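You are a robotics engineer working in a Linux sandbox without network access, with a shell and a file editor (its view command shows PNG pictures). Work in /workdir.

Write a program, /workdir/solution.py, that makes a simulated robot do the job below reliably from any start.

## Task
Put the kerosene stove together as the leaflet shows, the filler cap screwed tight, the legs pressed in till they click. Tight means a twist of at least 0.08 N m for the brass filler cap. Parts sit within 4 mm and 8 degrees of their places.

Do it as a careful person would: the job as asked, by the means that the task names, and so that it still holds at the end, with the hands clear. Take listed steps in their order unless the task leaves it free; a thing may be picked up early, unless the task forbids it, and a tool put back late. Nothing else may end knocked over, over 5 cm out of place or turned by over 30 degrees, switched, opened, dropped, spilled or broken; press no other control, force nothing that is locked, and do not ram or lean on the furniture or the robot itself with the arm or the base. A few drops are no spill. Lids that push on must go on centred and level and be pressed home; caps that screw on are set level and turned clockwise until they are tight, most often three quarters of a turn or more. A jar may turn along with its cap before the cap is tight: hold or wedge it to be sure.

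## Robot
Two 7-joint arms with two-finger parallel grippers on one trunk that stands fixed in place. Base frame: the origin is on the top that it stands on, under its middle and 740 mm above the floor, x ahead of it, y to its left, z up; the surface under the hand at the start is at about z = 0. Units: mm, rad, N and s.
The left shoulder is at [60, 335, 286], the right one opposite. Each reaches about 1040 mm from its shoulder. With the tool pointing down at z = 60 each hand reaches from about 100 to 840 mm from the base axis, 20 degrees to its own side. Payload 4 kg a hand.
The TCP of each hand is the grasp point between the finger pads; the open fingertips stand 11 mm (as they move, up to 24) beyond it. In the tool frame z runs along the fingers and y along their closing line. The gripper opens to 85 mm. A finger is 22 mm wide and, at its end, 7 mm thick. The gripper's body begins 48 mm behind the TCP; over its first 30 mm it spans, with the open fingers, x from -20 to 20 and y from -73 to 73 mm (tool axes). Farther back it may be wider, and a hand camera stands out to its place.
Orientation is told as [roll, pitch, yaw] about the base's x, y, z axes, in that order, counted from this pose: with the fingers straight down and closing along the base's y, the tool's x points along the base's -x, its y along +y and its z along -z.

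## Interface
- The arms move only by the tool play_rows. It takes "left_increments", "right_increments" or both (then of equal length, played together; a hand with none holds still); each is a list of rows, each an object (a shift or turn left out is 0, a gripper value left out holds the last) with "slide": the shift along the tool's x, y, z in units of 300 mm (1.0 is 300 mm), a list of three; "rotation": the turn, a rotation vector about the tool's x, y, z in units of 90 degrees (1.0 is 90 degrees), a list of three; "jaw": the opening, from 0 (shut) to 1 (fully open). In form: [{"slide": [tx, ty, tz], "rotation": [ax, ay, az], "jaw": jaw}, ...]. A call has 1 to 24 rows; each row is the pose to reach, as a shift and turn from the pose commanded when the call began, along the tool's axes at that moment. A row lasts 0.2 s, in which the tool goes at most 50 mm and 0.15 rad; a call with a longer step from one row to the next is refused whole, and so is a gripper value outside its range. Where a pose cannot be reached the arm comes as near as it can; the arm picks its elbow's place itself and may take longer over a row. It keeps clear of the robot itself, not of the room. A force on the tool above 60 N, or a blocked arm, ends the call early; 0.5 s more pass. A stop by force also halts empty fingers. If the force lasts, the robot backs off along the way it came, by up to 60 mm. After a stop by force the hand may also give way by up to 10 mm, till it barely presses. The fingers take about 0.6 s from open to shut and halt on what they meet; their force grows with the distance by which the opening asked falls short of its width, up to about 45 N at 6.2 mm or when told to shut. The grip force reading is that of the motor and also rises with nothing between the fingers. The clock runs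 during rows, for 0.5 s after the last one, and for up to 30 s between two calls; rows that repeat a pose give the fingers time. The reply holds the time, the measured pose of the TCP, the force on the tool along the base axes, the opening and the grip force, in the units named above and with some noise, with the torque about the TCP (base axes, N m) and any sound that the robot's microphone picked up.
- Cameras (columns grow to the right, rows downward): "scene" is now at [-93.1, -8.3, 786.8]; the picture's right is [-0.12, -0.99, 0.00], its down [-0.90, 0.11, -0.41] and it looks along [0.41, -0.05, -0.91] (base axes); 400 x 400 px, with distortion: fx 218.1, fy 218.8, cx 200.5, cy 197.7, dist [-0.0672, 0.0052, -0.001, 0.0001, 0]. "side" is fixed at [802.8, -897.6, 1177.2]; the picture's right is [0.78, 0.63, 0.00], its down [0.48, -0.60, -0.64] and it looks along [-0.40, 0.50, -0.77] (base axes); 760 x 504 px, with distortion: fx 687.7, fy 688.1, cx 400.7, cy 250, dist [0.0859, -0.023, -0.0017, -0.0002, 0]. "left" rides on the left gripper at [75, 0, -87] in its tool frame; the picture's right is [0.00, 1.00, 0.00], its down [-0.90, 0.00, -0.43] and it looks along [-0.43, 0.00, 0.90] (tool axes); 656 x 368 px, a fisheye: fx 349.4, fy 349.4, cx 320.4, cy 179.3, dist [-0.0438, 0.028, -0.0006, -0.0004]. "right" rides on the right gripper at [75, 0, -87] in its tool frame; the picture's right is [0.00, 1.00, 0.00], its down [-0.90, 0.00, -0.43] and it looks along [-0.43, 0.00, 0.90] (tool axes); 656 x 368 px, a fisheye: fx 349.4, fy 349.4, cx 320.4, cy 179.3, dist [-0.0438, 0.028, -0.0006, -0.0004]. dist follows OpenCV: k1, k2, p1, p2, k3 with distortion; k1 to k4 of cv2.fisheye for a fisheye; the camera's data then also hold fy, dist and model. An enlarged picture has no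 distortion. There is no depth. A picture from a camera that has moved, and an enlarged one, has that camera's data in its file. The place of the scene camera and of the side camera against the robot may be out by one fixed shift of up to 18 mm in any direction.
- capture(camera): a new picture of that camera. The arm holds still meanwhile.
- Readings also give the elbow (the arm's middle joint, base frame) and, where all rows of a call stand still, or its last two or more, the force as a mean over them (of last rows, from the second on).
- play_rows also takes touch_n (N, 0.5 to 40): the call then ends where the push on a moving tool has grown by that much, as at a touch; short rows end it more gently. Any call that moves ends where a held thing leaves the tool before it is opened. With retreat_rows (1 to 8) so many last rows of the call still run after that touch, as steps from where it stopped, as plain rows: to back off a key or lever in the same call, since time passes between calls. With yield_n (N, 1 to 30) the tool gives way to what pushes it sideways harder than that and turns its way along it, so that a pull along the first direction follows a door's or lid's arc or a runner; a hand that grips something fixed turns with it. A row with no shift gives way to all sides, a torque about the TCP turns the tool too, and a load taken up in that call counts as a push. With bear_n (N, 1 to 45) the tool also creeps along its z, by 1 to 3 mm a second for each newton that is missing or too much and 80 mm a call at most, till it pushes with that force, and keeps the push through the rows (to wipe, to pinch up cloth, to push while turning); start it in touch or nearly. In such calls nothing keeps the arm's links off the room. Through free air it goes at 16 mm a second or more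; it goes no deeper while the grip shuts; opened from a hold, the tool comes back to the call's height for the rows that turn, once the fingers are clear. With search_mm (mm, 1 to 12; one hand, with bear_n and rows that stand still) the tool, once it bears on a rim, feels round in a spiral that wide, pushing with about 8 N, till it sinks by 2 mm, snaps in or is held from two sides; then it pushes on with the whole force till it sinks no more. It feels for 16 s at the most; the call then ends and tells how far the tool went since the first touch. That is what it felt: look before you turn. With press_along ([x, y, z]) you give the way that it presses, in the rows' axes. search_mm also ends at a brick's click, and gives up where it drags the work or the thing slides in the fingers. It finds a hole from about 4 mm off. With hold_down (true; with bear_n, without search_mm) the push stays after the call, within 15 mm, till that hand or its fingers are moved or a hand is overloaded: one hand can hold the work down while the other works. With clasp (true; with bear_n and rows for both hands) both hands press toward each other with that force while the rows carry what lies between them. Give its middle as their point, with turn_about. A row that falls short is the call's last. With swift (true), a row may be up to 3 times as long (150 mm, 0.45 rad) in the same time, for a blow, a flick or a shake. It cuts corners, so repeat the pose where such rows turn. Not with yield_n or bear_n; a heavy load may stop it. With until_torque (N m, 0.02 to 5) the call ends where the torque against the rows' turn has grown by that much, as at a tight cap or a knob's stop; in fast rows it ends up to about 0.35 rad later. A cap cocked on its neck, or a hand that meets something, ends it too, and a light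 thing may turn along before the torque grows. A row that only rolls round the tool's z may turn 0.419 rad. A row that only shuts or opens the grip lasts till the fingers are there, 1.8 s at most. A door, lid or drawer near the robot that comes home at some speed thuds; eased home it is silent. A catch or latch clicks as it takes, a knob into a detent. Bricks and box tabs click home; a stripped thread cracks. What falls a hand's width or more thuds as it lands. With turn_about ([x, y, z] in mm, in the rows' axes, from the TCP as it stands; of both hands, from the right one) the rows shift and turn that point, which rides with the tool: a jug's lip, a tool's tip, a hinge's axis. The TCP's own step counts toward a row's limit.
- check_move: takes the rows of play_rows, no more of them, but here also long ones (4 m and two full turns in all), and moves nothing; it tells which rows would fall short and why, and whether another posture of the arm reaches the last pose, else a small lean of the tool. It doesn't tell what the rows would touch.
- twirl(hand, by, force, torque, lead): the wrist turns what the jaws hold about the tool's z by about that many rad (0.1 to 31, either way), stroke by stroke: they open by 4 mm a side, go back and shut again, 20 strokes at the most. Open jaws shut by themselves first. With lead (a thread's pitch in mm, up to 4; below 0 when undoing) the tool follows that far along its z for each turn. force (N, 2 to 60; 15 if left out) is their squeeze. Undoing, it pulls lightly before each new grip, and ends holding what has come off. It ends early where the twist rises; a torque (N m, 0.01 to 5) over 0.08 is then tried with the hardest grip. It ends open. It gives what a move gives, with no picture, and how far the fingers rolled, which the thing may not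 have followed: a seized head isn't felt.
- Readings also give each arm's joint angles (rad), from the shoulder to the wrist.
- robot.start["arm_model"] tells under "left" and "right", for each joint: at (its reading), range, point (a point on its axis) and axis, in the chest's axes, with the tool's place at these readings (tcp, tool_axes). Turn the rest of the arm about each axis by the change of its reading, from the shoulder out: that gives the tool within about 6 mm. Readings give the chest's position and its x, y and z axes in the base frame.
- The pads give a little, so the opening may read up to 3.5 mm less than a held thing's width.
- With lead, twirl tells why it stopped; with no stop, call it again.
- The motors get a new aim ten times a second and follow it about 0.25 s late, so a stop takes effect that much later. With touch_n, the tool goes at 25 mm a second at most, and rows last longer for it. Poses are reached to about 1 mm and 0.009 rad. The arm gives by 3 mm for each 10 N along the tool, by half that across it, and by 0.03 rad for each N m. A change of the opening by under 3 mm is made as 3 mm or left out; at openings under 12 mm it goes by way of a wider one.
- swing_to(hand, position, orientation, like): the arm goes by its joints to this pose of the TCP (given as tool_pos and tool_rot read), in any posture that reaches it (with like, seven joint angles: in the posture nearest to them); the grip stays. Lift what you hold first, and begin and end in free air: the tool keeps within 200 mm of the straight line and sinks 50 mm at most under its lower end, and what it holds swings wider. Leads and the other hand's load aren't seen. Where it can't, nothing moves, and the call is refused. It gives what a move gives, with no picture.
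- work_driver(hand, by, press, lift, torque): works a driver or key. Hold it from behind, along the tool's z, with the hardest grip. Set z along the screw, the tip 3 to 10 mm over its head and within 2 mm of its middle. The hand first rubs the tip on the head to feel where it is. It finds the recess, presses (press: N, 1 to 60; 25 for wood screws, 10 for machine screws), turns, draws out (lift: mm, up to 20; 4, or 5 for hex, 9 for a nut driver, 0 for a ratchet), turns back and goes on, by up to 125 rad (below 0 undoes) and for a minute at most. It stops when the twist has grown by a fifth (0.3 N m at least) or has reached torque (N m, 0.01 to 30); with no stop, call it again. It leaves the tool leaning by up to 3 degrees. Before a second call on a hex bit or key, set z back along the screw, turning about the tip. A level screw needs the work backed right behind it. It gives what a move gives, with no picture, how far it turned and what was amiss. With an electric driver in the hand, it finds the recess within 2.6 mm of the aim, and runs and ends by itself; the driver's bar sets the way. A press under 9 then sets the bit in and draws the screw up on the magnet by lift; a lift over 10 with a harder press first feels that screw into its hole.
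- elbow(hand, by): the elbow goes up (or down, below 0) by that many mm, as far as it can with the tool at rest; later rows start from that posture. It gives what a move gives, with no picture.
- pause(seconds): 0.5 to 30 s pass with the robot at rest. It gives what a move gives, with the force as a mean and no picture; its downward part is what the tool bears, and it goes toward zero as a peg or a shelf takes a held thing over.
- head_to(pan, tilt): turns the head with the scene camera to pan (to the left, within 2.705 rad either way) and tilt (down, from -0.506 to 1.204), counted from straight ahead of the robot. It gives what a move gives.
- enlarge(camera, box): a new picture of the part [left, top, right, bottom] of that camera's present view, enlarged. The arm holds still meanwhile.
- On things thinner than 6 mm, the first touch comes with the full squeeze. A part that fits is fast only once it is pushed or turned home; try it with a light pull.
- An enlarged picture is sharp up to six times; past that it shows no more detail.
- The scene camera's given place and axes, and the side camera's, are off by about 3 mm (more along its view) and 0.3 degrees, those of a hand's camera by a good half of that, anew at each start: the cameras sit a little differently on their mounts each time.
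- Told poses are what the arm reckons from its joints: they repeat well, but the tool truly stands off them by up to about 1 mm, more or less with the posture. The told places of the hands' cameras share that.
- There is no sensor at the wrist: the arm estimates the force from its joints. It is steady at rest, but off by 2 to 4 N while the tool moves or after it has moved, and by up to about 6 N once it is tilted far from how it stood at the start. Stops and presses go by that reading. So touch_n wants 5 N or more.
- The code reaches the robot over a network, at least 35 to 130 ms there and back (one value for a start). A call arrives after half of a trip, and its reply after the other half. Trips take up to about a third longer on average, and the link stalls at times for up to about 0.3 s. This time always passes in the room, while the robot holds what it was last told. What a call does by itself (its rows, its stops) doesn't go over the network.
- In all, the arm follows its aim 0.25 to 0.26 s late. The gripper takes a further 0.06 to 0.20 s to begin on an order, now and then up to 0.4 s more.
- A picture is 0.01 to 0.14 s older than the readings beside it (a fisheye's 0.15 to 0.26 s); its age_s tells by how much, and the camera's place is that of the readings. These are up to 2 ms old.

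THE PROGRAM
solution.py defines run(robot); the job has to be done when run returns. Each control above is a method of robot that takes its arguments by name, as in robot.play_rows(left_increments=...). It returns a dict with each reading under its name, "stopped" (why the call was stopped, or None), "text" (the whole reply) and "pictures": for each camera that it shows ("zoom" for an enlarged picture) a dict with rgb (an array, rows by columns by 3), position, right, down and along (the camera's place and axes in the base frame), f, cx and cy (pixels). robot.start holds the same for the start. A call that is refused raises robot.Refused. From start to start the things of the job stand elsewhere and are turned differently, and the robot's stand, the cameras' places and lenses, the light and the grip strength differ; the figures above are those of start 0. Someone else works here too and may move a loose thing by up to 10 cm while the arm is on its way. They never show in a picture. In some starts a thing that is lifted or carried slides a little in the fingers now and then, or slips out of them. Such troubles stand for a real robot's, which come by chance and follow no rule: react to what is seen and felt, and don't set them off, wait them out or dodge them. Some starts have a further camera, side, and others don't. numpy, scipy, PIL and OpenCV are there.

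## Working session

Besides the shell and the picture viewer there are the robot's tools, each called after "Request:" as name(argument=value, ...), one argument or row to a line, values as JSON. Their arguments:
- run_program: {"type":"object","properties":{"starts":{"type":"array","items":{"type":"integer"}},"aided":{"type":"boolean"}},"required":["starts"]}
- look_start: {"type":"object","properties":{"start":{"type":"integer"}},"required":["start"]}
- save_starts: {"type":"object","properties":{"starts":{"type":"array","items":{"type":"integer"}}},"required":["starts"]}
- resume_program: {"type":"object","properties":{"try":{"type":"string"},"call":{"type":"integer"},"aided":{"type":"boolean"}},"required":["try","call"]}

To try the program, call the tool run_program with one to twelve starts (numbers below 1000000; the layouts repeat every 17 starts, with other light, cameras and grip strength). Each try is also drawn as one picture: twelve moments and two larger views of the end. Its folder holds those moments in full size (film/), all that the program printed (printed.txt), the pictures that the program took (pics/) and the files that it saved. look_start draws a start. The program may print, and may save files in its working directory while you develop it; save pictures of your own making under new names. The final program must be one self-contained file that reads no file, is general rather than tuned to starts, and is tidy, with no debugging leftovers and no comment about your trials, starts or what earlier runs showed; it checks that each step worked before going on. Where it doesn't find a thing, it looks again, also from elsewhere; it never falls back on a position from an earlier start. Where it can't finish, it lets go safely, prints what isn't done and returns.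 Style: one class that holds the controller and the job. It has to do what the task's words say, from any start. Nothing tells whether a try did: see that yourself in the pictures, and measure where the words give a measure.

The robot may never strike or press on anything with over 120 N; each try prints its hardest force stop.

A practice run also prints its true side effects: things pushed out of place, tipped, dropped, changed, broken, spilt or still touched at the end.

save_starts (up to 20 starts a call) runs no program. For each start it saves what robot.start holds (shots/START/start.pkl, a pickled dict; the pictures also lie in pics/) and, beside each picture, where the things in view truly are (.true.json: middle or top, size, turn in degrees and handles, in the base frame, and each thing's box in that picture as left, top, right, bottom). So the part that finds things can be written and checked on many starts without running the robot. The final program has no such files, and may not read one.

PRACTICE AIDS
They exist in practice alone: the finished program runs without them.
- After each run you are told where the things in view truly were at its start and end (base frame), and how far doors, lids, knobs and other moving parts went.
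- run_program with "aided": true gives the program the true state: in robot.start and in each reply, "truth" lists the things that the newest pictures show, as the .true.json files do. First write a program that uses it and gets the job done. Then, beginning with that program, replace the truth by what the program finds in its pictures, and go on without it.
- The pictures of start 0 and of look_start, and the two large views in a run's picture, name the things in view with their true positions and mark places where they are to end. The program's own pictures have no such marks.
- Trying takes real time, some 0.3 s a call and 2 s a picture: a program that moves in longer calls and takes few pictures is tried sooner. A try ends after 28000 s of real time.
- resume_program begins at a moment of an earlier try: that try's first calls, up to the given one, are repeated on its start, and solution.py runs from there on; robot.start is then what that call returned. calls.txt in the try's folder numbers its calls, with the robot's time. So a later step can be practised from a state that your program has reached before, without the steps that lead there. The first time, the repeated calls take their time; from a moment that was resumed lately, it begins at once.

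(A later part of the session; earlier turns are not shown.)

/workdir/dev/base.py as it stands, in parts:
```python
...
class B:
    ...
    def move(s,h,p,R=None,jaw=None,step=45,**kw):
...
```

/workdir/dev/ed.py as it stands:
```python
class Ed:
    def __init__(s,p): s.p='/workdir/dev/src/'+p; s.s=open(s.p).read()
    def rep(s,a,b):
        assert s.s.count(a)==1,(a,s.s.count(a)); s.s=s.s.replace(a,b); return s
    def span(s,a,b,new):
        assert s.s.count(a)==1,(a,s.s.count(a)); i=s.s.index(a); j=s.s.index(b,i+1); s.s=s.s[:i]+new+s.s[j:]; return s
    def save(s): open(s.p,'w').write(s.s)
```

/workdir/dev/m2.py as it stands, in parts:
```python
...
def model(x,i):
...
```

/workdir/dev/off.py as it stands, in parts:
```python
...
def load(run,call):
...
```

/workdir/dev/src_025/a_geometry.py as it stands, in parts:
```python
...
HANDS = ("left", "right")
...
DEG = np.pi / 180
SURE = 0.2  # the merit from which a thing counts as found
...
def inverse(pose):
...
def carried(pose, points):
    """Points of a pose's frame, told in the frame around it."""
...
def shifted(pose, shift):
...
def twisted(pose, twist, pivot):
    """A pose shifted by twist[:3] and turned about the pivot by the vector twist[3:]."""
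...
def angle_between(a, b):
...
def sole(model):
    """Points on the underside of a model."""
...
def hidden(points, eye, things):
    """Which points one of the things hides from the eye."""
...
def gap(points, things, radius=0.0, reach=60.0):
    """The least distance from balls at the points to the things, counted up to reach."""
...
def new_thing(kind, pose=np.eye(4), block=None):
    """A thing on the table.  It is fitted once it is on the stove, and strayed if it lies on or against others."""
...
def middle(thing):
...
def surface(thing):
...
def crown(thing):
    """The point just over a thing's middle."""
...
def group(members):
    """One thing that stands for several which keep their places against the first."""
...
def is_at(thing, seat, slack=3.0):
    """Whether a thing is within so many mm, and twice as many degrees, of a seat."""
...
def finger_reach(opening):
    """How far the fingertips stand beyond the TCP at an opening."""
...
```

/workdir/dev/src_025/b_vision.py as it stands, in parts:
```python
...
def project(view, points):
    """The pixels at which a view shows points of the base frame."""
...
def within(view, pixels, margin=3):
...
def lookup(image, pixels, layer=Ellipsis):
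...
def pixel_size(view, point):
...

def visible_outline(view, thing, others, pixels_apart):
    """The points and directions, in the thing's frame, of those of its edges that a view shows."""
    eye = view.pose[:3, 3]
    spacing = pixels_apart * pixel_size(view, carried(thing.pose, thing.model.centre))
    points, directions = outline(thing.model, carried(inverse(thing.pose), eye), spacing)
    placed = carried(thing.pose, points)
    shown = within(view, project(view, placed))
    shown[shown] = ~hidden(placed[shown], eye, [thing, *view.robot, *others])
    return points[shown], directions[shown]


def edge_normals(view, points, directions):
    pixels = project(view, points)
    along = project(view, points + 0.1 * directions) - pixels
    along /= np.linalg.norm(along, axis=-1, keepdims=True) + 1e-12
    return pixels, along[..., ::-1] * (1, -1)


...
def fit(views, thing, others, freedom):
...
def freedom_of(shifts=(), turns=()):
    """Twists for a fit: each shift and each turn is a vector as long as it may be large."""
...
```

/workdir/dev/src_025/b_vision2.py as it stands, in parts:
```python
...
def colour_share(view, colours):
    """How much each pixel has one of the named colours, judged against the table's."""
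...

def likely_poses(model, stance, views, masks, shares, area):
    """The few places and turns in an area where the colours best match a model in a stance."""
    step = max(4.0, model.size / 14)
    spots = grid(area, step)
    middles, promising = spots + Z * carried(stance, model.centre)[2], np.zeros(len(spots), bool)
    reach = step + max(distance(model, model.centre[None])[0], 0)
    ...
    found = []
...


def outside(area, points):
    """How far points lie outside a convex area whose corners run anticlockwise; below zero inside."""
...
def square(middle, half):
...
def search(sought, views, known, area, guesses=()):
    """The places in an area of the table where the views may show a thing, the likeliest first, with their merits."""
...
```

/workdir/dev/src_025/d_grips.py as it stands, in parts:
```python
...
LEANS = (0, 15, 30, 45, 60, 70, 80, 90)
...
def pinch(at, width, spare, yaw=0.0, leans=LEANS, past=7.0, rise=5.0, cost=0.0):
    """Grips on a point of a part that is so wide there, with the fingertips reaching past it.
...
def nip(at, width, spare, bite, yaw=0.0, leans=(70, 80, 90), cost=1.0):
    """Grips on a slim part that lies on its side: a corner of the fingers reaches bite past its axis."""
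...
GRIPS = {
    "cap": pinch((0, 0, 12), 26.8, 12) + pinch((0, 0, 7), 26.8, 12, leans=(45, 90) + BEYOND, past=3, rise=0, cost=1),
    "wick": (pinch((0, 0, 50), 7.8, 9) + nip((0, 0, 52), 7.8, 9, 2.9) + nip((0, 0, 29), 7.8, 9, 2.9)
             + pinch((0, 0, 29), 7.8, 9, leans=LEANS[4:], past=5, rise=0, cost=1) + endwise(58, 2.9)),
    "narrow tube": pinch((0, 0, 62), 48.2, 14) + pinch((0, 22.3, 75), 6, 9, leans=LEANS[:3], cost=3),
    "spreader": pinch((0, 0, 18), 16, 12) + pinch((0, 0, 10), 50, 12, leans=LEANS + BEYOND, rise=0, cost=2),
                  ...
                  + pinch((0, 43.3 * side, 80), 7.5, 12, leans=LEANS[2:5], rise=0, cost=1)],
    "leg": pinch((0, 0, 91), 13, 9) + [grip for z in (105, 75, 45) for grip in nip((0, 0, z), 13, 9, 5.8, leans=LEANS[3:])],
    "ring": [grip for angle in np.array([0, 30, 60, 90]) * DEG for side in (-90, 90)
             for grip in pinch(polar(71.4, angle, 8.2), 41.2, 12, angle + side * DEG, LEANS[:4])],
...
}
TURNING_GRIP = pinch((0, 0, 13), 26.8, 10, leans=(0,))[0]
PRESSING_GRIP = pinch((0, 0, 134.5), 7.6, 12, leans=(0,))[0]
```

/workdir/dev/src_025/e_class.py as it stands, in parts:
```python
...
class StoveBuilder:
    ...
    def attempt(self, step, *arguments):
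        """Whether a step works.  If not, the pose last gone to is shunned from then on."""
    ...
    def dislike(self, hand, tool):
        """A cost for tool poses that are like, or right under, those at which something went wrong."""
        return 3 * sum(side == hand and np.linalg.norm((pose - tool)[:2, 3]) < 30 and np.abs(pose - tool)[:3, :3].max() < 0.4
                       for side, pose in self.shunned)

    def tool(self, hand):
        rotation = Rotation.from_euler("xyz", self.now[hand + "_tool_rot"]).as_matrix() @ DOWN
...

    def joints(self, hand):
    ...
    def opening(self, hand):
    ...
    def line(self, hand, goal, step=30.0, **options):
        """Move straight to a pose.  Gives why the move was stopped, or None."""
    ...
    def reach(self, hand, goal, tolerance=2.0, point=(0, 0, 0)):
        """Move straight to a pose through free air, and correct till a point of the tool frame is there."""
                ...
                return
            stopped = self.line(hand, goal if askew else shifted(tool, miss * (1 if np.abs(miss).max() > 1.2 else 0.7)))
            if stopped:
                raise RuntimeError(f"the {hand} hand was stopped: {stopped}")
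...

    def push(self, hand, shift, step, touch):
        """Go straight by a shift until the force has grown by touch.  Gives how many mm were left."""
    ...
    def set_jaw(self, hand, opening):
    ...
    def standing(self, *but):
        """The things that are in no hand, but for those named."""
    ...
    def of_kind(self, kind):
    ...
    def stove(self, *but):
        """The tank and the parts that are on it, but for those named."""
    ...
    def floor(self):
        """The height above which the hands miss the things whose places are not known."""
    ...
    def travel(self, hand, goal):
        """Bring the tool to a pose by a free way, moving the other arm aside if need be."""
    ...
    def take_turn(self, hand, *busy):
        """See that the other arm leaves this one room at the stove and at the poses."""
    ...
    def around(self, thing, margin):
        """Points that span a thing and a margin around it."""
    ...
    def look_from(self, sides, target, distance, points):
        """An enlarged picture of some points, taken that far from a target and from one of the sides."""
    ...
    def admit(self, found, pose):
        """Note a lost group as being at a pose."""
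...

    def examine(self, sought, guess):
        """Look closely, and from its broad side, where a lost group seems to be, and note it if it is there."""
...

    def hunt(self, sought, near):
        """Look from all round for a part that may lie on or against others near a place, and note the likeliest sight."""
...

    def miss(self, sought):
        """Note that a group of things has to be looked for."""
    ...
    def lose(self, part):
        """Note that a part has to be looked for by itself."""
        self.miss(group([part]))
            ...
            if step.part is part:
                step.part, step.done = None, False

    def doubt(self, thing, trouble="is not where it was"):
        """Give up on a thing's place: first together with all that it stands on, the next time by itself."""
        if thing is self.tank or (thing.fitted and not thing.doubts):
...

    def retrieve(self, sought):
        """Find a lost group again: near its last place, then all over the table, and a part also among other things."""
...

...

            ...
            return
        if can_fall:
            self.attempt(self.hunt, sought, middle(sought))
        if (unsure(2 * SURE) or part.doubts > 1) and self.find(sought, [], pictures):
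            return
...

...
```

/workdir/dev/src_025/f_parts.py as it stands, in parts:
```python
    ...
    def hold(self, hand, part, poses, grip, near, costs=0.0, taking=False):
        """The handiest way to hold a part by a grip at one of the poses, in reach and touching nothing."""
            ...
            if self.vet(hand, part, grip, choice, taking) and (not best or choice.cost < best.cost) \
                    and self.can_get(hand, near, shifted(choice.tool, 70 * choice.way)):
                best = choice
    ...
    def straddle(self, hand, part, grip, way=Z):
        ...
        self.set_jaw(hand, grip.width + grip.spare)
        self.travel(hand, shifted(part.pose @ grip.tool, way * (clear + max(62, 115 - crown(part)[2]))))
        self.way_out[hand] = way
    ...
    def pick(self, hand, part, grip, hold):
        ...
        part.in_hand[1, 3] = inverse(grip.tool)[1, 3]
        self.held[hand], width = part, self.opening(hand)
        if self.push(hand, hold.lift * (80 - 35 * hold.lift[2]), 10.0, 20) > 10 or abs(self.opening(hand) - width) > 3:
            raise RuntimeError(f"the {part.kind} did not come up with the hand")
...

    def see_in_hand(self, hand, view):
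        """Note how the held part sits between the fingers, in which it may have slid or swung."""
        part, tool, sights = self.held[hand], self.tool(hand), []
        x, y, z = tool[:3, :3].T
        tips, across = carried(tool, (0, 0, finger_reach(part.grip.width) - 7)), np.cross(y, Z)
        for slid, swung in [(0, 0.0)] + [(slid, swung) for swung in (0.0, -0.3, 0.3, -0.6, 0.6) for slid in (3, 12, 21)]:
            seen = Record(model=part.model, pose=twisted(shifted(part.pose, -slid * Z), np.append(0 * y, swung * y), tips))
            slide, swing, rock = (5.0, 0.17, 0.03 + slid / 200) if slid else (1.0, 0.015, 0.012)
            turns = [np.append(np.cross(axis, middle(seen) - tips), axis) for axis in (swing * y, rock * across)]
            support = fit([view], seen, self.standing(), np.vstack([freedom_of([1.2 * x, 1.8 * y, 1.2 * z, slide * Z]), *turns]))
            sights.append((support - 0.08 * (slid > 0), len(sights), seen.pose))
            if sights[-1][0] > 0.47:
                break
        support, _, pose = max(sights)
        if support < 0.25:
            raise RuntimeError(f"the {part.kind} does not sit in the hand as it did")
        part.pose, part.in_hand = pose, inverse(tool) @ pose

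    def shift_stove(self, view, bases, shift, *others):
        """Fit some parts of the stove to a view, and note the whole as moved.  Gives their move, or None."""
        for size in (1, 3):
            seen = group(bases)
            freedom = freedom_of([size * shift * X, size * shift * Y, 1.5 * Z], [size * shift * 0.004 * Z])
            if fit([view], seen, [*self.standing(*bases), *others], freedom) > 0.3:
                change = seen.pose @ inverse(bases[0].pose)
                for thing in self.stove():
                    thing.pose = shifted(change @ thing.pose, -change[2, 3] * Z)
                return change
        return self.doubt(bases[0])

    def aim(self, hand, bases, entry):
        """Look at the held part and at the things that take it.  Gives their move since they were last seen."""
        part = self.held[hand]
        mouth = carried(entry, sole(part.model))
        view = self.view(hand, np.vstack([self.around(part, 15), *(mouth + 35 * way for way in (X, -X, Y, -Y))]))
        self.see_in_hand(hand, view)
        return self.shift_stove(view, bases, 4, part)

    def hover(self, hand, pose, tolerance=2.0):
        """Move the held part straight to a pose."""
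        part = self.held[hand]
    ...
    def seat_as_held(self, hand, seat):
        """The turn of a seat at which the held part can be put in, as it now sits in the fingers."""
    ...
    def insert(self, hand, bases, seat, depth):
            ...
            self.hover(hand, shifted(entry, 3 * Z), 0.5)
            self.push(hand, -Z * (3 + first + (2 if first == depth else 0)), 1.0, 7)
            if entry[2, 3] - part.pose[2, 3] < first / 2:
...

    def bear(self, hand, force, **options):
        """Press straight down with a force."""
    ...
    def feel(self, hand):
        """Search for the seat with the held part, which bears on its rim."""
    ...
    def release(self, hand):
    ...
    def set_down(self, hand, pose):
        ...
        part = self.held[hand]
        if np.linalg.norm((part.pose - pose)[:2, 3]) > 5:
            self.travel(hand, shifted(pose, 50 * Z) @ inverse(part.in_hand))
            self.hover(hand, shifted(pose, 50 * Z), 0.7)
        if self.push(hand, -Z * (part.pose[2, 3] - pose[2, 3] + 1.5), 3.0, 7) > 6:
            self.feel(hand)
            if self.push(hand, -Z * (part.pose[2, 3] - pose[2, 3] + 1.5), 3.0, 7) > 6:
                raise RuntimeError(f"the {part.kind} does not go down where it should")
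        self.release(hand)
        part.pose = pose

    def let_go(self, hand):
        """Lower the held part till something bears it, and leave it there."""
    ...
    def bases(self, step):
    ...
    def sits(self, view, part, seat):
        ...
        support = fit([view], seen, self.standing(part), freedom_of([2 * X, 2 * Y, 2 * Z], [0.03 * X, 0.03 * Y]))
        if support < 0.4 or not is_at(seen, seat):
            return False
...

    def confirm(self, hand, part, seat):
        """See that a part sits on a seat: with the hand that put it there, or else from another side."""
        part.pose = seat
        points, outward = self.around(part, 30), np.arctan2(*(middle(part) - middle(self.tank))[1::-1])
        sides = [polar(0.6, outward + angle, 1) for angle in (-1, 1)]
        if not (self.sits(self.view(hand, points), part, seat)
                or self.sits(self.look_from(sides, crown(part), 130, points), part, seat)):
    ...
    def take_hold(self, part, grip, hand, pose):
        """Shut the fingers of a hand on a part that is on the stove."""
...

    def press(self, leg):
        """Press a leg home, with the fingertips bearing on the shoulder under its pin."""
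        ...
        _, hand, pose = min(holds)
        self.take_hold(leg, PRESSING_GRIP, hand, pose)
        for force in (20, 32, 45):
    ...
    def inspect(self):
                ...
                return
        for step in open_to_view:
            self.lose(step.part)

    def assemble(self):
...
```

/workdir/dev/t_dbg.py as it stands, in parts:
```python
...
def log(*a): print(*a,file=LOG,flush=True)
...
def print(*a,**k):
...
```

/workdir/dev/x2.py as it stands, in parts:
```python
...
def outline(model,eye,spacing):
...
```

```bash
cd /workdir/dev; cat > e1.py <<'EOF'
from ed import *
Ed('b_vision.py').span('def visible_outline(', 'def edge_normals(', '''def visible_outline(view, thing, others, pixels_apart):
    """The points and directions, in the thing's frame, of those of its edges that a view shows.

    Where the thing names a favoured direction, edges that run otherwise are thinned out.
    """
    eye, favoured = view.pose[:3, 3], getattr(thing, "favoured", None)
    spacing = pixels_apart * pixel_size(view, middle(thing)) * (1.0 if favoured is None else 0.7)
    points, directions = outline(thing.model, carried(inverse(thing.pose), eye), spacing)
    placed = carried(thing.pose, points)
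    shown = within(view, project(view, placed))
    if favoured is not None:
        shown &= (np.abs(directions @ favoured) > 0.5) | (np.arange(len(points)) % 4 == 0)
    shown[shown] = ~hidden(placed[shown], eye, [thing, *view.robot, *others])
    return points[shown], directions[shown]


''').save()

Ed('b_vision2.py').rep('''def likely_poses(''', '''def coloured(view, thing, others):
    """The share of what is in sight of a thing over which a view shows its colours."""
    points = carried(thing.pose, thing.model.core)
    points = points[within(view, project(view, points)) & ~hidden(points, view.pose[:3, 3], [*view.robot, *others])]
    return (lookup(colour_share(view, thing.model.colours), project(view, points)).sum() + 0.3) / (len(points) + 1)


def likely_poses(''').save()

Ed('d_grips.py').rep('''    "leg": pinch((0, 0, 91), 13, 9) + [grip for z in (105, 75, 45) for grip in nip((0, 0, z), 13, 9, 5.8, leans=LEANS[3:])],
''','''    "leg": (pinch((0, 0, 91), 13, 9) + [grip for z in (105, 75, 45) for grip in nip((0, 0, z), 13, 9, 5.8, leans=LEANS[3:])]
            + nip((0, 0, 16), 18, 9, 8, leans=LEANS[6:], cost=3)),
''').rep('''    "wick": (pinch((0, 0, 50), 7.8, 9) + nip((0, 0, 52), 7.8, 9, 2.9) + nip((0, 0, 29), 7.8, 9, 2.9)
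''','''    "wick": (pinch((0, 0, 50), 7.8, 9) + nip((0, 0, 52), 7.8, 9, 2.9) + nip((0, 0, 29), 7.8, 9, 2.9)
''').rep('''TURNING_GRIP =''','''for slim_grip in GRIPS["wick"] + GRIPS["leg"]:  # the camera cannot tell how far a part has slid that it sees end on
    slim_grip.cost += 8 * (angle_between(slim_grip.tool[:3, :3] @ (75, 0, -97), Z) < 15 * DEG)
TURNING_GRIP =''').rep('''PRESSING_GRIP = pinch((0, 0, 134.5), 7.6, 12, leans=(0,))[0]''','''PRESSING_GRIP = pinch((0, 0, 134.5), 7.6, 12, leans=(0,))[0]
TAPPING_GRIP = pinch((0, 0, 139), 7.6, 12, leans=(0,))[0]''').save()

e=Ed('e_class.py')
e.span('''        return 3 * sum(side == hand''','''    def tool(self, hand):''','''        return sum(1 + 2 * (np.abs(pose - tool)[:3, :3].max() < 0.4) for side, pose in self.shunned
                   if side == hand and np.linalg.norm((pose - tool)[:2, 3]) < 30)

''').rep('''"""A cost for tool poses that are like, or right under, those at which something went wrong."""''',
'''"""A cost for tool poses near or under those at which something went wrong, and more if turned alike."""''')
e.rep('''            stopped = self.line(hand, goal if askew else shifted(tool, miss * (1 if np.abs(miss).max() > 1.2 else 0.7)))
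''','''            wary = {"touch_n": 14} if self.held[hand] and miss[2] < 5 else {}
            stopped = self.line(hand, goal if askew else shifted(tool, miss * (1 if np.abs(miss).max() > 1.2 else 0.7)), **wary)
''')
e.span('''    def examine(self, sought, guess):''','''    def hunt(self''','''    def close_sight(self, sought, guess, across):
        """The best sight of a lost group near a guess, in a picture from above that leans either way along a line."""
        centre, size, lean = middle(guess), sought.model.size, 0.8 * np.append(across, 0)
        away = max(140 + size / 3, self.floor() + 60 - crown(guess)[2])
        view = self.look_from([Z + lean, Z - lean], crown(guess), away, self.around(guess, 20 + size / 8))
        poses = [twisted(guess.pose, np.array([0, 0, 0, 0, 0, yaw]), centre) for yaw in np.arange(0, 360, 60) * DEG]
        sights = [seen for seen in search(sought, [view], self.things, square(centre, 0.8 * size + 15), poses)
                  if seen.shown > 0.7 and np.linalg.norm(middle(seen) - centre) < 10 + size / 3
                  and outside(self.table, middle(seen)) < -10]
        for seen in sights:
            seen.merit += max(seen.support - 0.6, 0) * (seen.merit > SURE / 3)
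        least = 0.7 * max([SURE] + [seen.merit for seen in sights])
        sights = [seen for seen in sights if seen.merit > least]
        if not sights:
            raise RuntimeError(f"no {sought.kind} is where one seemed to be")
        return max(sights, key=lambda seen: (seen.merit > SURE, seen.support))

    def examine(self, sought, guess):
        """Note a lost group if a close look at its broad side, and in doubt one from its end, bears out a guess."""
        spreads, axes = np.linalg.eigh(np.cov(surface(guess)[:, :2].T))
        seen = self.close_sight(sought, guess, axes[:, 0] * (spreads[1] > 1.6 * spreads[0]))
        if seen.merit < SURE * (1.5 if sought.model.size < 60 else 1.0):
            again = self.close_sight(sought, seen, axes[:, 1])
            if seen.merit + again.merit < 2 * SURE or np.linalg.norm(middle(again) - middle(seen)) > 8:
                raise RuntimeError(f"what seemed to be the {sought.kind} is not")
            seen = max(seen, again, key=lambda sight: sight.support)
        self.admit(sought, seen.pose)

''')
e.rep('''        """Note that a part has to be looked for by itself."""''','''        """Note that a part has to be looked for by itself, and so have those that it bore."""''')
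e.rep('''                step.part, step.done = None, False
''','''                step.part, step.done = None, False
            elif step.part and step.base == part.kind:
                self.lose(step.part)
''')
e.rep('''        if can_fall:
            self.attempt(self.hunt, sought, middle(sought))
''','''        if any(member.doubts for member in sought.members[1:]):
            return self.retrieve(self.pared(sought))
        if can_fall:
            self.attempt(self.hunt, sought, middle(sought))
''')
e.rep('''    def retrieve(self, sought):''','''    def pared(self, sought):
        """What is left of a lost group once the parts that are in doubt are looked for by themselves."""
        self.admit(sought, sought.pose)
        for member in sought.members[1:]:
            if member.doubts and (member.fitted or member.block):
                self.lose(member)
        self.miss(group([sought.members[0]] + [member for member in sought.members[1:] if member.fitted or member.block]))
        return self.lost[-1]

    def retrieve(self, sought):''')
e.save()

f=Ed('f_parts.py')
f.rep('''shifted(choice.tool, 70 * choice.way)''','''shifted(choice.tool, (110 if taking else 70) * choice.way)''')
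f.rep('''way * (clear + max(62, 115 - crown(part)[2]))))''','''way * min(clear + max(62, 115 - crown(part)[2]), 110)))''')
f.rep('''        self.held[hand], width = part, self.opening(hand)
''','''        self.held[hand], part.as_taken, width = part, part.in_hand, self.opening(hand)
''')
f.span('''    def see_in_hand(self''','''    def hover(self''','''    def see_in_hand(self, hand, view):
        """Whether a view shows the held part, which may have slid or swung in the fingers.  If so, its place is noted."""
        part, tool = self.held[hand], self.tool(hand)
        x, y, z = tool[:3, :3].T
        tips, taken = carried(tool, (0, 0, finger_reach(part.grip.width) - 7)), tool @ part.as_taken

        def sight(pose, slide, swing, rock, cost):
            seen = Record(model=part.model, pose=pose, favoured=y @ pose[:3, :3])
            turns = [np.append(np.cross(axis, middle(seen) - tips), axis) for axis in (swing * y, rock * np.cross(y, Z))]
            support = fit([view], seen, self.standing(), np.vstack([freedom_of([1.4 * x, 1.8 * y, 1.4 * z, slide * Z]), *turns]))
            return Record(pose=seen.pose, merit=support - cost - 0.1 * (gap(surface(seen), self.standing()) < -2))

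        sights = [sight(taken, 1.6, 0.015, 0.012, 0.0)]
        if part.in_hand is not part.as_taken:
            sights.append(sight(part.pose, 1.6, 0.015, 0.012, 0.03))
        if all(seen.merit < 0.45 for seen in sights):
            farthest = min(carried(taken, part.model.skin)[:, 2].max() - tips[2] + 7, 45)
            sights += [sight(twisted(shifted(taken, -slid * Z), np.append(0 * y, swung * y), tips),
                             4.5, 0.14, 0.03 + slid / 400, 0.12 + 0.2 * abs(swung))
                       for slid in np.arange(3, farthest + 4, 8) for swung in (0.0, -0.25, 0.25, -0.5, 0.5)]
        best = max(sights, key=lambda seen: seen.merit)
        if best.merit > SURE:
            part.pose, part.in_hand = best.pose, inverse(tool) @ best.pose
        return best.merit > SURE

    def shift_stove(self, view, bases, shift, *others):
        """Fit some parts of the stove to a view, and note the whole as moved on the table.  Gives their own move."""
        tilts = [0.04 * X, 0.04 * Y] if bases[0].kind == "ring" else []
        for size in (1, 3):
            seen = group(bases)
            freedom = freedom_of([size * shift * X, size * shift * Y, 1.5 * Z], [size * shift * 0.004 * Z, *tilts])
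            if fit([view], seen, [*self.standing(*bases), *others], freedom) > 0.3:
                change, pivot = seen.pose @ inverse(bases[0].pose), middle(seen)
                twist = np.append(carried(change, pivot) - pivot, Rotation.from_matrix(change[:3, :3]).as_rotvec())
                for thing in self.stove():
                    thing.pose = twisted(thing.pose, twist * (1, 1, 0, 0, 0, 1), pivot)
                return change
        return self.doubt(bases[0])

    def aim(self, hand, bases, entry):
        """Look at the held part and at the things that take it.  Gives their move since they were last seen."""
        part = self.held[hand]
        mouth = carried(entry, sole(part.model))
        view = self.view(hand, np.vstack([self.around(part, 15), *(mouth + 35 * way for way in (X, -X, Y, -Y))]))
        if not self.see_in_hand(hand, view):
            raise RuntimeError(f"the {part.kind} does not sit in the hand as it did")
        return self.shift_stove(view, bases, 4, part)

''')
f.span('''            self.push(hand, -Z * (3 + first''','''    def bear(self''','''            if self.sink(hand, entry, first, (7, 8)) < first / 2 and part.kind != "rest":
                self.feel(hand)
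            if entry[2, 3] - part.pose[2, 3] > first / 2 and self.sink(hand, entry, depth, (7, 10)) > min(depth - 4, 11):
                return
            self.line(hand, shifted(self.tool(hand), Z * max(entry[2, 3] + 16 - part.pose[2, 3], 10)), 10.0)
        raise RuntimeError(f"the {part.kind} does not go in")

    def sink(self, hand, entry, depth, touches):
        """Push the held part down to a depth under a pose, anew after each light touch.  Gives how deep it got."""
        part = self.held[hand]
        for touch in touches:
            left = part.pose[2, 3] - entry[2, 3] + depth
            if left > 2:
                self.push(hand, -Z * (left + 1.5), 1.0 if depth < 10 else 2.5, touch)
        return entry[2, 3] - part.pose[2, 3]

''')
f.span('''        if np.linalg.norm((part.pose - pose)[:2, 3]) > 5:''','''        self.release(hand)
        part.pose = pose''','''        if np.linalg.norm((part.pose - pose)[:2, 3]) > 5:
            self.travel(hand, shifted(pose, 60 * Z) @ inverse(part.in_hand))
            if self.see_in_hand(hand, self.view(hand, self.around(part, 15))) and not is_at(part, shifted(pose, 60 * Z), 4.0):
                pose = self.seat_as_held(hand, pose)
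                self.travel(hand, shifted(pose, 60 * Z) @ inverse(part.in_hand))
            self.hover(hand, shifted(pose, 50 * Z), 0.7)
        if self.sink(hand, shifted(pose, 60 * Z), 60, (7, 8)) < 55:
            self.feel(hand)
            if self.sink(hand, shifted(pose, 60 * Z), 60, (7,)) < 55:
                raise RuntimeError(f"the {part.kind} does not go down where it should")
''')
f.rep('''        if support < 0.4 or not is_at(seen, seat):''','''        if support < 0.4 or not is_at(seen, seat) or coloured(view, seen, self.standing(part)) < 0.15:''')
f.rep('''        part.pose = seat
        points, outward =''','''        part.pose = seat
        if part.kind in ("ring", "rest"):
            hand = self.level(hand, *self.of_kind("ring"))
        points, outward =''')
f.rep('''    def confirm(self, hand''','''    def level(self, hand, ring):
        """Tap the ring down over a leg where it has tipped up and stuck.  Gives the hand that is then above it."""
        legs = self.of_kind("leg")
        for _ in range(3):
            seen = Record(model=ring.model, pose=ring.pose)
            fit([self.view(hand, self.around(ring, 10))], seen, self.standing(ring),
                freedom_of([3 * X, 3 * Y, 3 * Z], [0.05 * X, 0.05 * Y, 0.01 * Z]))
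            heights = carried(seen.pose @ inverse(ring.pose), [crown(leg) for leg in legs])[:, 2]
            if np.ptp(heights) < 2.5:
                break
            hand, pose = self.handiest(legs[heights.argmax()], TAPPING_GRIP)
            self.take_turn(hand, pose)
            self.set_jaw(hand, TAPPING_GRIP.width + TAPPING_GRIP.spare)
            self.travel(hand, shifted(pose @ TAPPING_GRIP.tool, 45 * Z))
            self.reach(hand, shifted(pose @ TAPPING_GRIP.tool, 15 * Z), 0.7)
            self.push(hand, -20 * Z, 1.5, 10)
            self.line(hand, shifted(self.tool(hand), 70 * Z))
        return hand

    def confirm(self, hand''')
f.span('''    def press(self, leg):''','''        self.take_hold(leg''','''    def handiest(self, leg, grip):
        """The hand, and the turn of a leg that is on the stove, with which a grip on it is had best."""
        holds = [(self.hold(hand, leg, [leg.pose], grip, self.joints(hand)), hand) for hand in HANDS]
        holds = [(hold.cost, hand, hold.pose) for hold, hand in holds if hold]
        if not holds:
            raise RuntimeError("the leg cannot be reached")
        return min(holds)[1:]

    def press(self, leg):
        """Press a leg home, with the fingertips bearing on the shoulder under its pin."""
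        hand, pose = self.handiest(leg, PRESSING_GRIP)
''')
f.rep('''        for step in open_to_view:
            self.lose(step.part)
''','''        for step in open_to_view[::-1]:
            self.lose(step.part)
''')
f.save()
EOF
python3 e1.py && ./build.sh t_dbg.py t_a.py; grep -h "^RELEASED" ../runs/02[3-5]*/log.txt | sed 's/\[ */[/' | python3 -c "
import sys,re,collections
d=collections.defaultdict(list)
for l in sys.stdin:
    m=re.match(r'RELEASED (.*?) \[(.*?)\]',l); d[m[1]].append(float(m[2].split()[2]))
for k,v in d.items(): print(k,sorted(round(x,1) for x in v))
"
```

```text
cap [49.6, 49.7, 49.7, 49.7, 49.8, 49.9, 49.9, 49.9, 49.9, 50.0, 50.0, 50.0, 50.0, 50.1, 50.2, 50.2, 50.2, 50.2, 53.4, 53.9, 54.1, 54.5, 54.5, 54.5, 54.6, 54.6, 54.7, 55.0, 55.0, 55.0, 55.1, 55.1, 55.1, 55.1, 55.2, 56.0]
wick [48.7, 49.1, 49.1, 49.1, 49.2, 49.2, 49.3, 49.3, 49.3, 49.3, 49.4, 49.4, 49.4, 49.4, 49.5, 49.6, 49.6, 49.6, 49.6, 49.6, 49.6, 49.7, 49.7, 49.7, 49.8, 49.8, 49.8, 49.8, 49.8, 49.8, 49.8, 49.9, 49.9, 49.9, 49.9, 49.9, 49.9, 49.9, 50.0, 50.0, 50.0, 50.0, 50.0, 50.0, 50.0, 50.1, 50.1, 50.1, 50.1, 50.1, 50.1, 50.1, 50.2, 50.2, 50.2, 50.2, 50.2, 50.2, 50.2, 50.2, 50.2, 50.2, 50.4, 50.4, 50.5, 50.5, 50.5, 50.5, 50.5, 50.5, 50.5, 50.5, 50.6, 50.6, 50.6, 50.7, 50.7, 50.7, 50.7, 50.8, 50.8, 50.8, 50.8, 50.8, 50.8, 50.9, 50.9, 50.9, 50.9, 50.9, 50.9, 51.0, 51.0, 51.0, 51.0, 51.0, 51.0, 51.1, 51.4, 51.4, 51.5, 52.1, 72.7, 72.8, 73.5, 74.2, 80.5]
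narrow tube [78.4, 78.7, 78.7, 78.7, 78.8, 78.8, 78.9, 78.9, 79.0, 79.0, 79.0, 79.0, 79.1, 79.1, 79.1, 79.5, 79.7]
spreader [151.1, 151.2, 151.3, 151.3, 151.4, 151.4, 151.6, 151.6, 151.7, 151.8, 151.8, 151.8, 152.1, 152.2, 152.7]
wide tube [77.9, 78.1, 78.2, 78.2, 78.4, 78.4, 78.6, 78.7, 78.8, 78.9, 79.0, 79.1, 79.2, 79.2, 79.7]
leg [52.4, 52.4, 52.5, 52.6, 52.6, 52.6, 52.6, 52.7, 52.7, 52.8, 52.8, 52.8, 53.0, 53.0, 53.0, 53.0, 53.1, 53.1, 53.1, 53.1, 53.1, 53.1, 53.2, 53.2, 53.2, 53.2, 53.2, 53.3, 53.3, 53.3, 53.4, 53.4, 53.4, 53.5, 53.5, 53.6, 53.6, 53.6, 53.7, 53.7, 53.8, 53.9, 54.0, 54.2]
ring [175.6, 175.7, 175.7, 175.7, 175.9, 175.9, 176.0, 176.1, 176.1, 176.1, 176.3, 176.6, 176.6, 177.0]
rest [179.7, 180.3, 181.2, 181.3, 181.5, 181.5, 181.6, 181.7, 182.1, 182.3, 182.4, 182.4, 182.4, 182.6, 182.6, 182.6, 182.7, 182.7, 182.7, 182.8, 182.8, 182.8, 182.9, 182.9, 182.9, 183.0, 183.0, 183.0, 183.0, 183.3, 183.3, 183.3, 183.3, 183.3, 183.5, 183.6, 183.6, 183.7, 186.0]
```

```bash
cd /workdir/dev; cat > e2.py <<'EOF'
from ed import *
f=Ed('f_parts.py')
f.span('''            if self.sink(hand, entry, first''','''    def bear(self''','''            if self.sink(hand, shifted(entry, -first * Z), (7, 8)) > first / 2 and part.kind != "rest":
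                self.feel(hand)
            entered = part.pose[2, 3] < entry[2, 3] - first / 2
            if entered and self.sink(hand, shifted(entry, -depth * Z), (7, 10)) < max(4, depth - 11):
                return
            self.line(hand, shifted(self.tool(hand), Z * max(entry[2, 3] + 16 - part.pose[2, 3], 10)), 10.0)
        raise RuntimeError(f"the {part.kind} does not go in")

    def sink(self, hand, pose, touches):
        """Push the held part down to a pose, anew after each light touch.  Gives how many mm are left."""
        part = self.held[hand]
        for touch in touches:
            left = part.pose[2, 3] - pose[2, 3]
            if left > 2:
                self.push(hand, -Z * (left + 1.5), 1.0 if left < 13 else 2.5, touch)
        return part.pose[2, 3] - pose[2, 3]

''')
f.rep('''self.sink(hand, shifted(pose, 60 * Z), 60, (7, 8)) < 55''','''self.sink(hand, pose, (7, 8)) > 5''')
f.rep('''self.sink(hand, shifted(pose, 60 * Z), 60, (7,)) < 55''','''self.sink(hand, pose, (7,)) > 5''')
f.save()
EOF
python3 e2.py && ./build.sh t_dbg.py t_a.py
cat > x5.py <<'EOF'
from off import *
import collections,os
b=load('025_start8',587); out=collections.defaultdict(list)
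for d in sorted(glob.glob('/workdir/runs/02[2-5]_*')):
    L=open(d+'/log.txt').read().split('\n'); b.dir=d
    for i,l in enumerate(L):
        m=re.match(r'RELEASED (.*?) \[(.*?)\]',l)
        if not m: continue
        kind=m[1]; at=np.array(m[2].split(),float); ns=[]; tr=''
        for x in L[i+1:]:
            if x.startswith('  view'): ns.append(int(x.split()[1]))
            if x.startswith('TRUTH'): tr=x; break
        for n in ns:
            v=view(b,n); b.now=v.now
            b.things=[new_thing(k,p) for k,p in v.things]
            c=b.of_kind(kind)
            if not c: continue
            part=min(c,key=lambda t:np.linalg.norm((t.pose[:3,3]-at)[:2]))
            b.tank=b.of_kind('tank')[0]; b.held=dict.fromkeys(HANDS)
            seen=Record(model=part.model,pose=part.pose)
            s=fit([v],seen,b.standing(part),freedom_of([2*X,2*Y,2*Z],[.03*X,.03*Y]))
            c=coloured(v,seen,b.standing(part))
            out[kind].append(round(float(c),2))
            if c<0.3: print(os.path.basename(d),n,kind,'s %.2f col %.2f'%(s,c),tr[:130])
            if kind in('ring','rest') and n==ns[0]:
                ring=b.of_kind('ring')[0]; seen=Record(model=ring.model,pose=ring.pose)
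                s=fit([v],seen,b.standing(ring),freedom_of([3*X,3*Y,3*Z],[.05*X,.05*Y,.01*Z]))
                h=carried(seen.pose@inverse(ring.pose),[crown(l) for l in b.of_kind('leg')])[:,2]
                t=[(t['tilt'],t['centre'][2]) for t in v.now.get('truth',[]) if 'ring' in t['name']]
                print('   LEVEL',os.path.basename(d),n,kind,'s %.2f ptp %.1f'%(s,np.ptp(h)),h-h.min(),t)
for k,v in out.items(): print(k,sorted(v)[:14])
EOF
timeout 570 python3 x5.py
```

```text
022_start1 59 wick s 0.62 col 0.21 TRUTH [('stiff wick', [262.0, -96.0, 79.0], -106.0, 0)] mine [263.96 -96.34  78.81]
   LEVEL 022_start1 105 ring s 0.73 ptp 1.8 [1.79 1.74 0.  ] [(0, 184.0)]
   LEVEL 022_start1 109 rest s 0.70 ptp 1.9 [1.9  1.94 0.  ] [(0, 184.0)]
   LEVEL 022_start1 113 rest s 0.71 ptp 1.8 [1.66 1.79 0.  ] [(0, 184.0)]
   LEVEL 022_start1 117 rest s 0.60 ptp 1.6 [1.58 1.29 0.  ] [(0, 184.0)]
   LEVEL 022_start3 117 rest s 0.61 ptp 0.4 [0.14 0.42 0.  ] [(0, 184.0)]
   LEVEL 022_start3 121 rest s 0.60 ptp 0.5 [0.37 0.   0.45] [(0, 184.0)]
   LEVEL 022_start3 125 rest s 0.64 ptp 2.1 [1.03 0.   2.05] [(0, 184.0)]
   LEVEL 022_start8 104 ring s 0.64 ptp 1.5 [0.52 0.   1.53] [(0, 184.0)]
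   LEVEL 022_start8 111 rest s 0.55 ptp 1.0 [0.16 0.   1.04] [(0, 184.0)]
   LEVEL 022_start8 115 rest s 0.56 ptp 1.0 [0.67 0.   1.  ] [(0, 184.0)]
   LEVEL 022_start8 119 rest s 0.62 ptp 1.8 [0.   1.34 1.83] [(0, 184.0)]
   LEVEL 023_start0 105 ring s 0.68 ptp 1.3 [0.   0.23 1.3 ] [(0, 184.0)]
   LEVEL 023_start0 109 rest s 0.60 ptp 1.9 [0.96 0.   1.86] [(0, 184.0)]
   LEVEL 023_start0 118 rest s 0.66 ptp 1.9 [0.   1.88 1.77] [(0, 184.0)]
   LEVEL 023_start0 122 rest s 0.62 ptp 3.5 [0.   3.5  3.03] [(0, 184.0)]
   LEVEL 023_start2 96 ring s 0.73 ptp 1.2 [0.   1.21 0.57] [(0, 184.0)]
   LEVEL 023_start2 100 rest s 0.66 ptp 0.9 [0.   0.85 0.75] [(0, 184.0)]
   LEVEL 023_start2 104 rest s 0.66 ptp 1.3 [0.   1.26 0.53] [(0, 184.0)]
   LEVEL 023_start2 108 rest s 0.61 ptp 1.3 [0.   1.32 0.87] [(0, 184.0)]
   LEVEL 023_start3 103 ring s 0.71 ptp 1.1 [0.   0.28 1.1 ] [(0, 184.0)]
   LEVEL 023_start3 112 rest s 0.42 ptp 2.9 [0.   1.86 2.95] [(0, 184.0)]
   LEVEL 023_start3 121 rest s 0.55 ptp 5.8 [0.   5.78 3.63] [(0, 184.0)]
   LEVEL 023_start3 125 rest s 0.54 ptp 1.8 [0.   1.74 1.75] [(0, 184.0)]
   LEVEL 023_start3 133 rest s 0.59 ptp 1.1 [0.44 0.   1.1 ] [(0, 184.0)]
023_start4 62 wick s 0.61 col 0.14 TRUTH [('stiff wick', [261.0, 116.0, 79.0], -92.0, 0)] mine [259.69 115.51  78.71]
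   LEVEL 023_start4 127 ring s 0.66 ptp 1.0 [0.   1.05 0.92] [(0, 184.0)]
   LEVEL 023_start4 131 rest s 0.68 ptp 1.0 [0.   1.   0.86] [(0, 184.0)]
023_start6 71 wick s 0.55 col 0.07 TRUTH [('stiff wick', [255.0, 101.0, 79.0], -61.0, 0)] mine [255.57 103.07  78.84]
   LEVEL 023_start7 98 ring s 0.71 ptp 0.9 [0.91 0.   0.43] [(0, 184.0)]
   LEVEL 023_start7 102 rest s 0.70 ptp 1.3 [1.27 0.   0.62] [(0, 184.0)]
   LEVEL 023_start7 106 rest s 0.67 ptp 0.5 [0.46 0.   0.35] [(0, 184.0)]
   LEVEL 023_start7 110 rest s 0.60 ptp 2.3 [1.83 2.33 0.  ] [(0, 184.0)]
   LEVEL 024_start11 111 ring s 0.73 ptp 0.7 [0.25 0.69 0.  ] [(0, 184.0)]
   LEVEL 024_start11 115 rest s 0.65 ptp 1.0 [0.96 1.03 0.  ] [(0, 184.0)]
   LEVEL 024_start11 119 rest s 0.59 ptp 1.1 [0.38 1.06 0.  ] [(0, 184.0)]
   LEVEL 024_start11 123 rest s 0.64 ptp 1.0 [0.16 0.98 0.  ] [(0, 184.0)]
   LEVEL 024_start12 101 ring s 0.63 ptp 1.3 [0.69 0.   1.27] [(0, 184.0)]
   LEVEL 024_start12 119 rest s 0.63 ptp 1.4 [0.62 0.   1.43] [(0, 184.0)]
   LEVEL 024_start12 123 rest s 0.54 ptp 3.0 [0.   0.14 3.03] [(0, 184.0)]
   LEVEL 024_start13 94 ring s 0.72 ptp 0.5 [0.48 0.17 0.  ] [(0, 184.0)]
   LEVEL 024_start13 98 rest s 0.62 ptp 0.4 [0.38 0.   0.25] [(0, 184.0)]
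   LEVEL 024_start13 107 rest s 0.70 ptp 0.4 [0.32 0.38 0.  ] [(0, 184.0)]
   LEVEL 024_start13 111 rest s 0.58 ptp 0.4 [0.42 0.   0.05] [(0, 184.0)]
024_start6 68 wick s 0.60 col 0.10 TRUTH [('stiff wick', [256.0, 101.0, 79.0], -58.0, 0)] mine [255.96 102.    78.84]
   LEVEL 024_start6 109 ring s 0.72 ptp 0.7 [0.66 0.   0.01] [(0, 184.0)]
   LEVEL 024_start6 113 rest s 0.58 ptp 1.9 [1.88 0.69 0.  ] [(0, 184.0)]
   LEVEL 024_start6 117 rest s 0.67 ptp 0.8 [0.81 0.   0.  ] [(0, 184.0)]
   LEVEL 024_start6 121 rest s 0.61 ptp 0.5 [0.46 0.23 0.  ] [(0, 184.0)]
   LEVEL 024_start9 116 ring s 0.63 ptp 0.5 [0.32 0.   0.52] [(0, 184.0)]
   LEVEL 024_start9 142 rest s 0.57 ptp 0.3 [0.25 0.   0.21] [(0, 184.0)]
   LEVEL 024_start9 146 rest s 0.55 ptp 0.5 [0.   0.42 0.53] [(0, 184.0)]
   LEVEL 024_start9 150 rest s 0.50 ptp 3.9 [3.87 1.33 0.  ] [(0, 184.0)]
   LEVEL 025_start12 91 ring s 0.63 ptp 2.3 [2.35 0.   1.86] [(0, 184.0)]
   LEVEL 025_start12 95 rest s 0.52 ptp 2.0 [2.   0.   1.87] [(0, 184.0)]
   LEVEL 025_start12 99 rest s 0.59 ptp 9.3 [1.42 0.   9.34] [(4, 187.0)]
   LEVEL 025_start12 114 rest s 0.66 ptp 2.1 [2.13 0.   1.53] [(0, 184.0)]
025_start14 45 wick s 0.63 col 0.25 TRUTH [('stiff wick', [263.0, 46.0, 79.0], -135.0, 0)] mine [262.96  44.83  78.94]
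025_start14 54 wick s 0.68 col 0.01 TRUTH [('stiff wick', [263.0, 11.0, 79.0], -150.0, 0)] mine [293.04  -7.26  78.92]
   LEVEL 025_start15 122 ring s 0.71 ptp 1.4 [0.   1.39 0.23] [(0, 184.0)]
   LEVEL 025_start15 126 rest s 0.62 ptp 3.7 [0.   3.75 2.79] [(0, 184.0)]
   LEVEL 025_start15 130 rest s 0.40 ptp 1.0 [1.04 0.83 0.  ] [(0, 184.0)]
   LEVEL 025_start15 134 rest s 0.59 ptp 1.1 [0.11 1.12 0.  ] [(0, 184.0)]
   LEVEL 025_start16 91 ring s 0.70 ptp 0.0 [0.02 0.01 0.  ] [(0, 184.0)]
   LEVEL 025_start16 95 rest s 0.59 ptp 0.8 [0.77 0.08 0.  ] [(0, 184.0)]
   LEVEL 025_start16 99 rest s 0.62 ptp 0.8 [0.18 0.79 0.  ] [(0, 184.0)]
   LEVEL 025_start16 103 rest s 0.62 ptp 1.1 [1.09 0.65 0.  ] [(0, 184.0)]
025_start8 55 wick s 0.76 col 0.01 TRUTH [('stiff wick', [262.0, 11.0, 79.0], -105.0, 0)] mine [293.43  -5.44  78.75]
   LEVEL 025_start8 93 ring s 0.63 ptp 1.0 [0.   0.71 0.97] [(0, 184.0)]
   LEVEL 025_start8 97 rest s 0.66 ptp 7.6 [7.55 0.   0.37] [(4, 187.0)]
   LEVEL 025_start8 102 rest s 0.55 ptp 7.2 [7.15 0.   0.84] [(4, 187.0)]
cap [0.46, 0.54, 0.58, 0.63, 0.63, 0.64, 0.64, 0.64, 0.67, 0.67, 0.68, 0.76, 0.76, 0.77]
wick [0.01, 0.01, 0.07, 0.1, 0.14, 0.21, 0.25, 0.31, 0.35, 0.38, 0.38, 0.38, 0.39, 0.39]
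narrow tube [0.96, 0.97, 0.97, 0.97, 0.98, 0.98, 0.98, 0.98, 0.98, 0.98, 0.98, 0.99, 0.99, 0.99]
spreader [0.83, 0.83, 0.88, 0.94, 0.99, 0.99, 0.99, 0.99, 0.99, 0.99, 0.99, 0.99, 0.99, 0.99]
wide tube [0.89, 0.9, 0.91, 0.91, 0.91, 0.92, 0.94, 0.94, 0.95, 0.96, 0.96, 0.97, 0.97, 0.98]
leg [0.93, 0.93, 0.93, 0.93, 0.94, 0.94, 0.94, 0.94, 0.94, 0.94, 0.94, 0.95, 0.95, 0.95]
ring [0.94, 0.96, 0.96, 0.98, 0.98, 0.98, 0.98, 0.99, 0.99, 0.99, 0.99, 0.99, 0.99, 0.99]
rest [0.4, 0.54, 0.56, 0.67, 0.73, 0.82, 0.87, 0.94, 0.95, 0.95, 0.96, 0.97, 0.97, 0.97]
```

```bash
cd /workdir/dev; cat > x6.py <<'EOF'
from off import *
b=load('025_start8',587); ims=[]
for run,n,at in [('022_start1',59,(263.96,-96.34)),('023_start4',62,(259.69,115.51)),('023_start6',71,(255.57,103.07)),('024_start6',68,(255.96,102)),('025_start14',45,(262.96,44.83)),('025_start14',54,(293.04,-7.26)),('025_start8',55,(293.43,-5.44))]:
    b.dir='/workdir/runs/'+run; v=view(b,n); b.now=v.now; b.things=[new_thing(k,p) for k,p in v.things]; b.held=dict.fromkeys(HANDS)
    part=min(b.of_kind('wick'),key=lambda t:np.linalg.norm(t.pose[:2,3]-at))
    seen=Record(model=part.model,pose=part.pose); s=fit([v],seen,b.standing(part),freedom_of([2*X,2*Y,2*Z],[.03*X,.03*Y]))
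    r=[]
    for cols in (('pale',),('steel',),('dark',)):
        r.append(coloured(v,Record(model=Record(**{**vars(part.model),'colours':cols}),pose=seen.pose),b.standing(part)))
    print(run,n,s,np.round(r,2))
    c=project(v,carried(seen.pose,(0,0,48))).astype(int); img=v.rgb[...,::-1]
    img=cv2.copyMakeBorder(img,90,90,90,90,cv2.BORDER_CONSTANT)[c[1]:c[1]+180,c[0]:c[0]+180]
    ims.append(img)
cv2.imwrite('/tmp/m.png',np.hstack(ims))
EOF
python3 x6.py
```

```text
022_start1 59 0.6215750253295209 [0.21 0.94 0.88]
023_start4 62 0.6078766721711941 [0.14 0.16 0.01]
023_start6 71 0.5502323107908477 [0.07 0.82 0.91]
024_start6 68 0.6007102696271813 [0.1  0.82 0.87]
025_start14 45 0.6251433158402875 [0.25 0.95 0.78]
025_start14 54 0.6815095570408021 [0.01 0.1  0.36]
025_start8 55 0.7647084741977069 [0.01 0.78 0.86]
```

View /tmp/m.png

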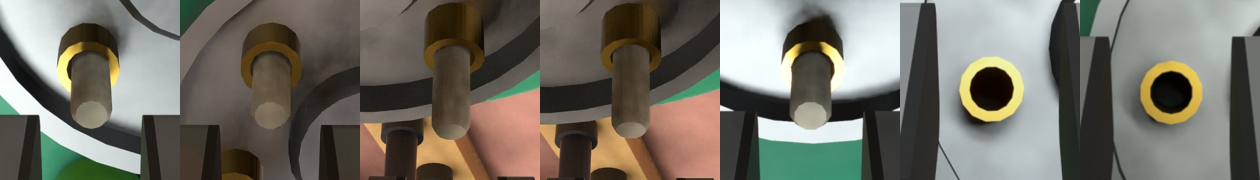

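```bash
cd /workdir/dev; cat > e3.py <<'EOF'
from ed import *
Ed('b_vision2.py').span('def coloured(','def likely_poses(','').save()
f=Ed('f_parts.py')
f.rep('''        if support < 0.4 or not is_at(seen, seat) or coloured(view, seen, self.standing(part)) < 0.15:''',
'''        like_its_hole = part.kind == "wick" and angle_between(view.pose[:3, 3] - crown(seen), Z) < 15 * DEG
        if support < 0.4 or like_its_hole or not is_at(seen, seat):''')
f.rep('np.ptp(heights) < 2.5','np.ptp(heights) < 3.2')
f.save()
EOF
python3 e3.py && ./build.sh t_dbg.py t_a.py; cat pl.py; cat > x7.py <<'EOF'
from off import *
b=load('025_start8',587); ims=[]
for run,n in [('025_start15',21),('025_start15',72),('025_start8',21)]:
    b.dir='/workdir/runs/'+run; v=view(b,n)
    a=v.rgb[...,::-1]; c=(colour_share(v,('yellow',))*255).astype(np.uint8)
    im=np.vstack([a,np.dstack([c]*3)]); ims.append(cv2.resize(im,(400,800)))
cv2.imwrite('/tmp/m.png',np.hstack(ims))
EOF
python3 x7.py
```

```text
"""replan every checkpoint of a run offline"""
from off import *
import glob
for run in sys.argv[1:]:
    d=glob.glob('/workdir/runs/%s'%run)[0]; seen=set()
    for l in open(d+'/log.txt'):
        m=re.match(r'CHECKPOINT (\d+) step (\d+) .* try 1 ',l)
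        if not m: continue
        b=load(run,int(m[1])); step=b.steps[int(m[2])]; b.shunned=[]
        t=time.process_time()
        try:
            part,p,aside=b.choose(step,b.seat(step))
            print(run,step.kind,middle(part).round(),p.hand,'%.1f'%p.cost,'aside' if aside else '',p.put.pose[:3,3].round() if aside else '',round(angle_between(p.take.tool[:3,2],-Z)/DEG),round(angle_between(p.put.tool[:3,2],-Z)/DEG),'%.1fs'%(time.process_time()-t))
        except RuntimeError as e: print(run,step.kind,e)
```

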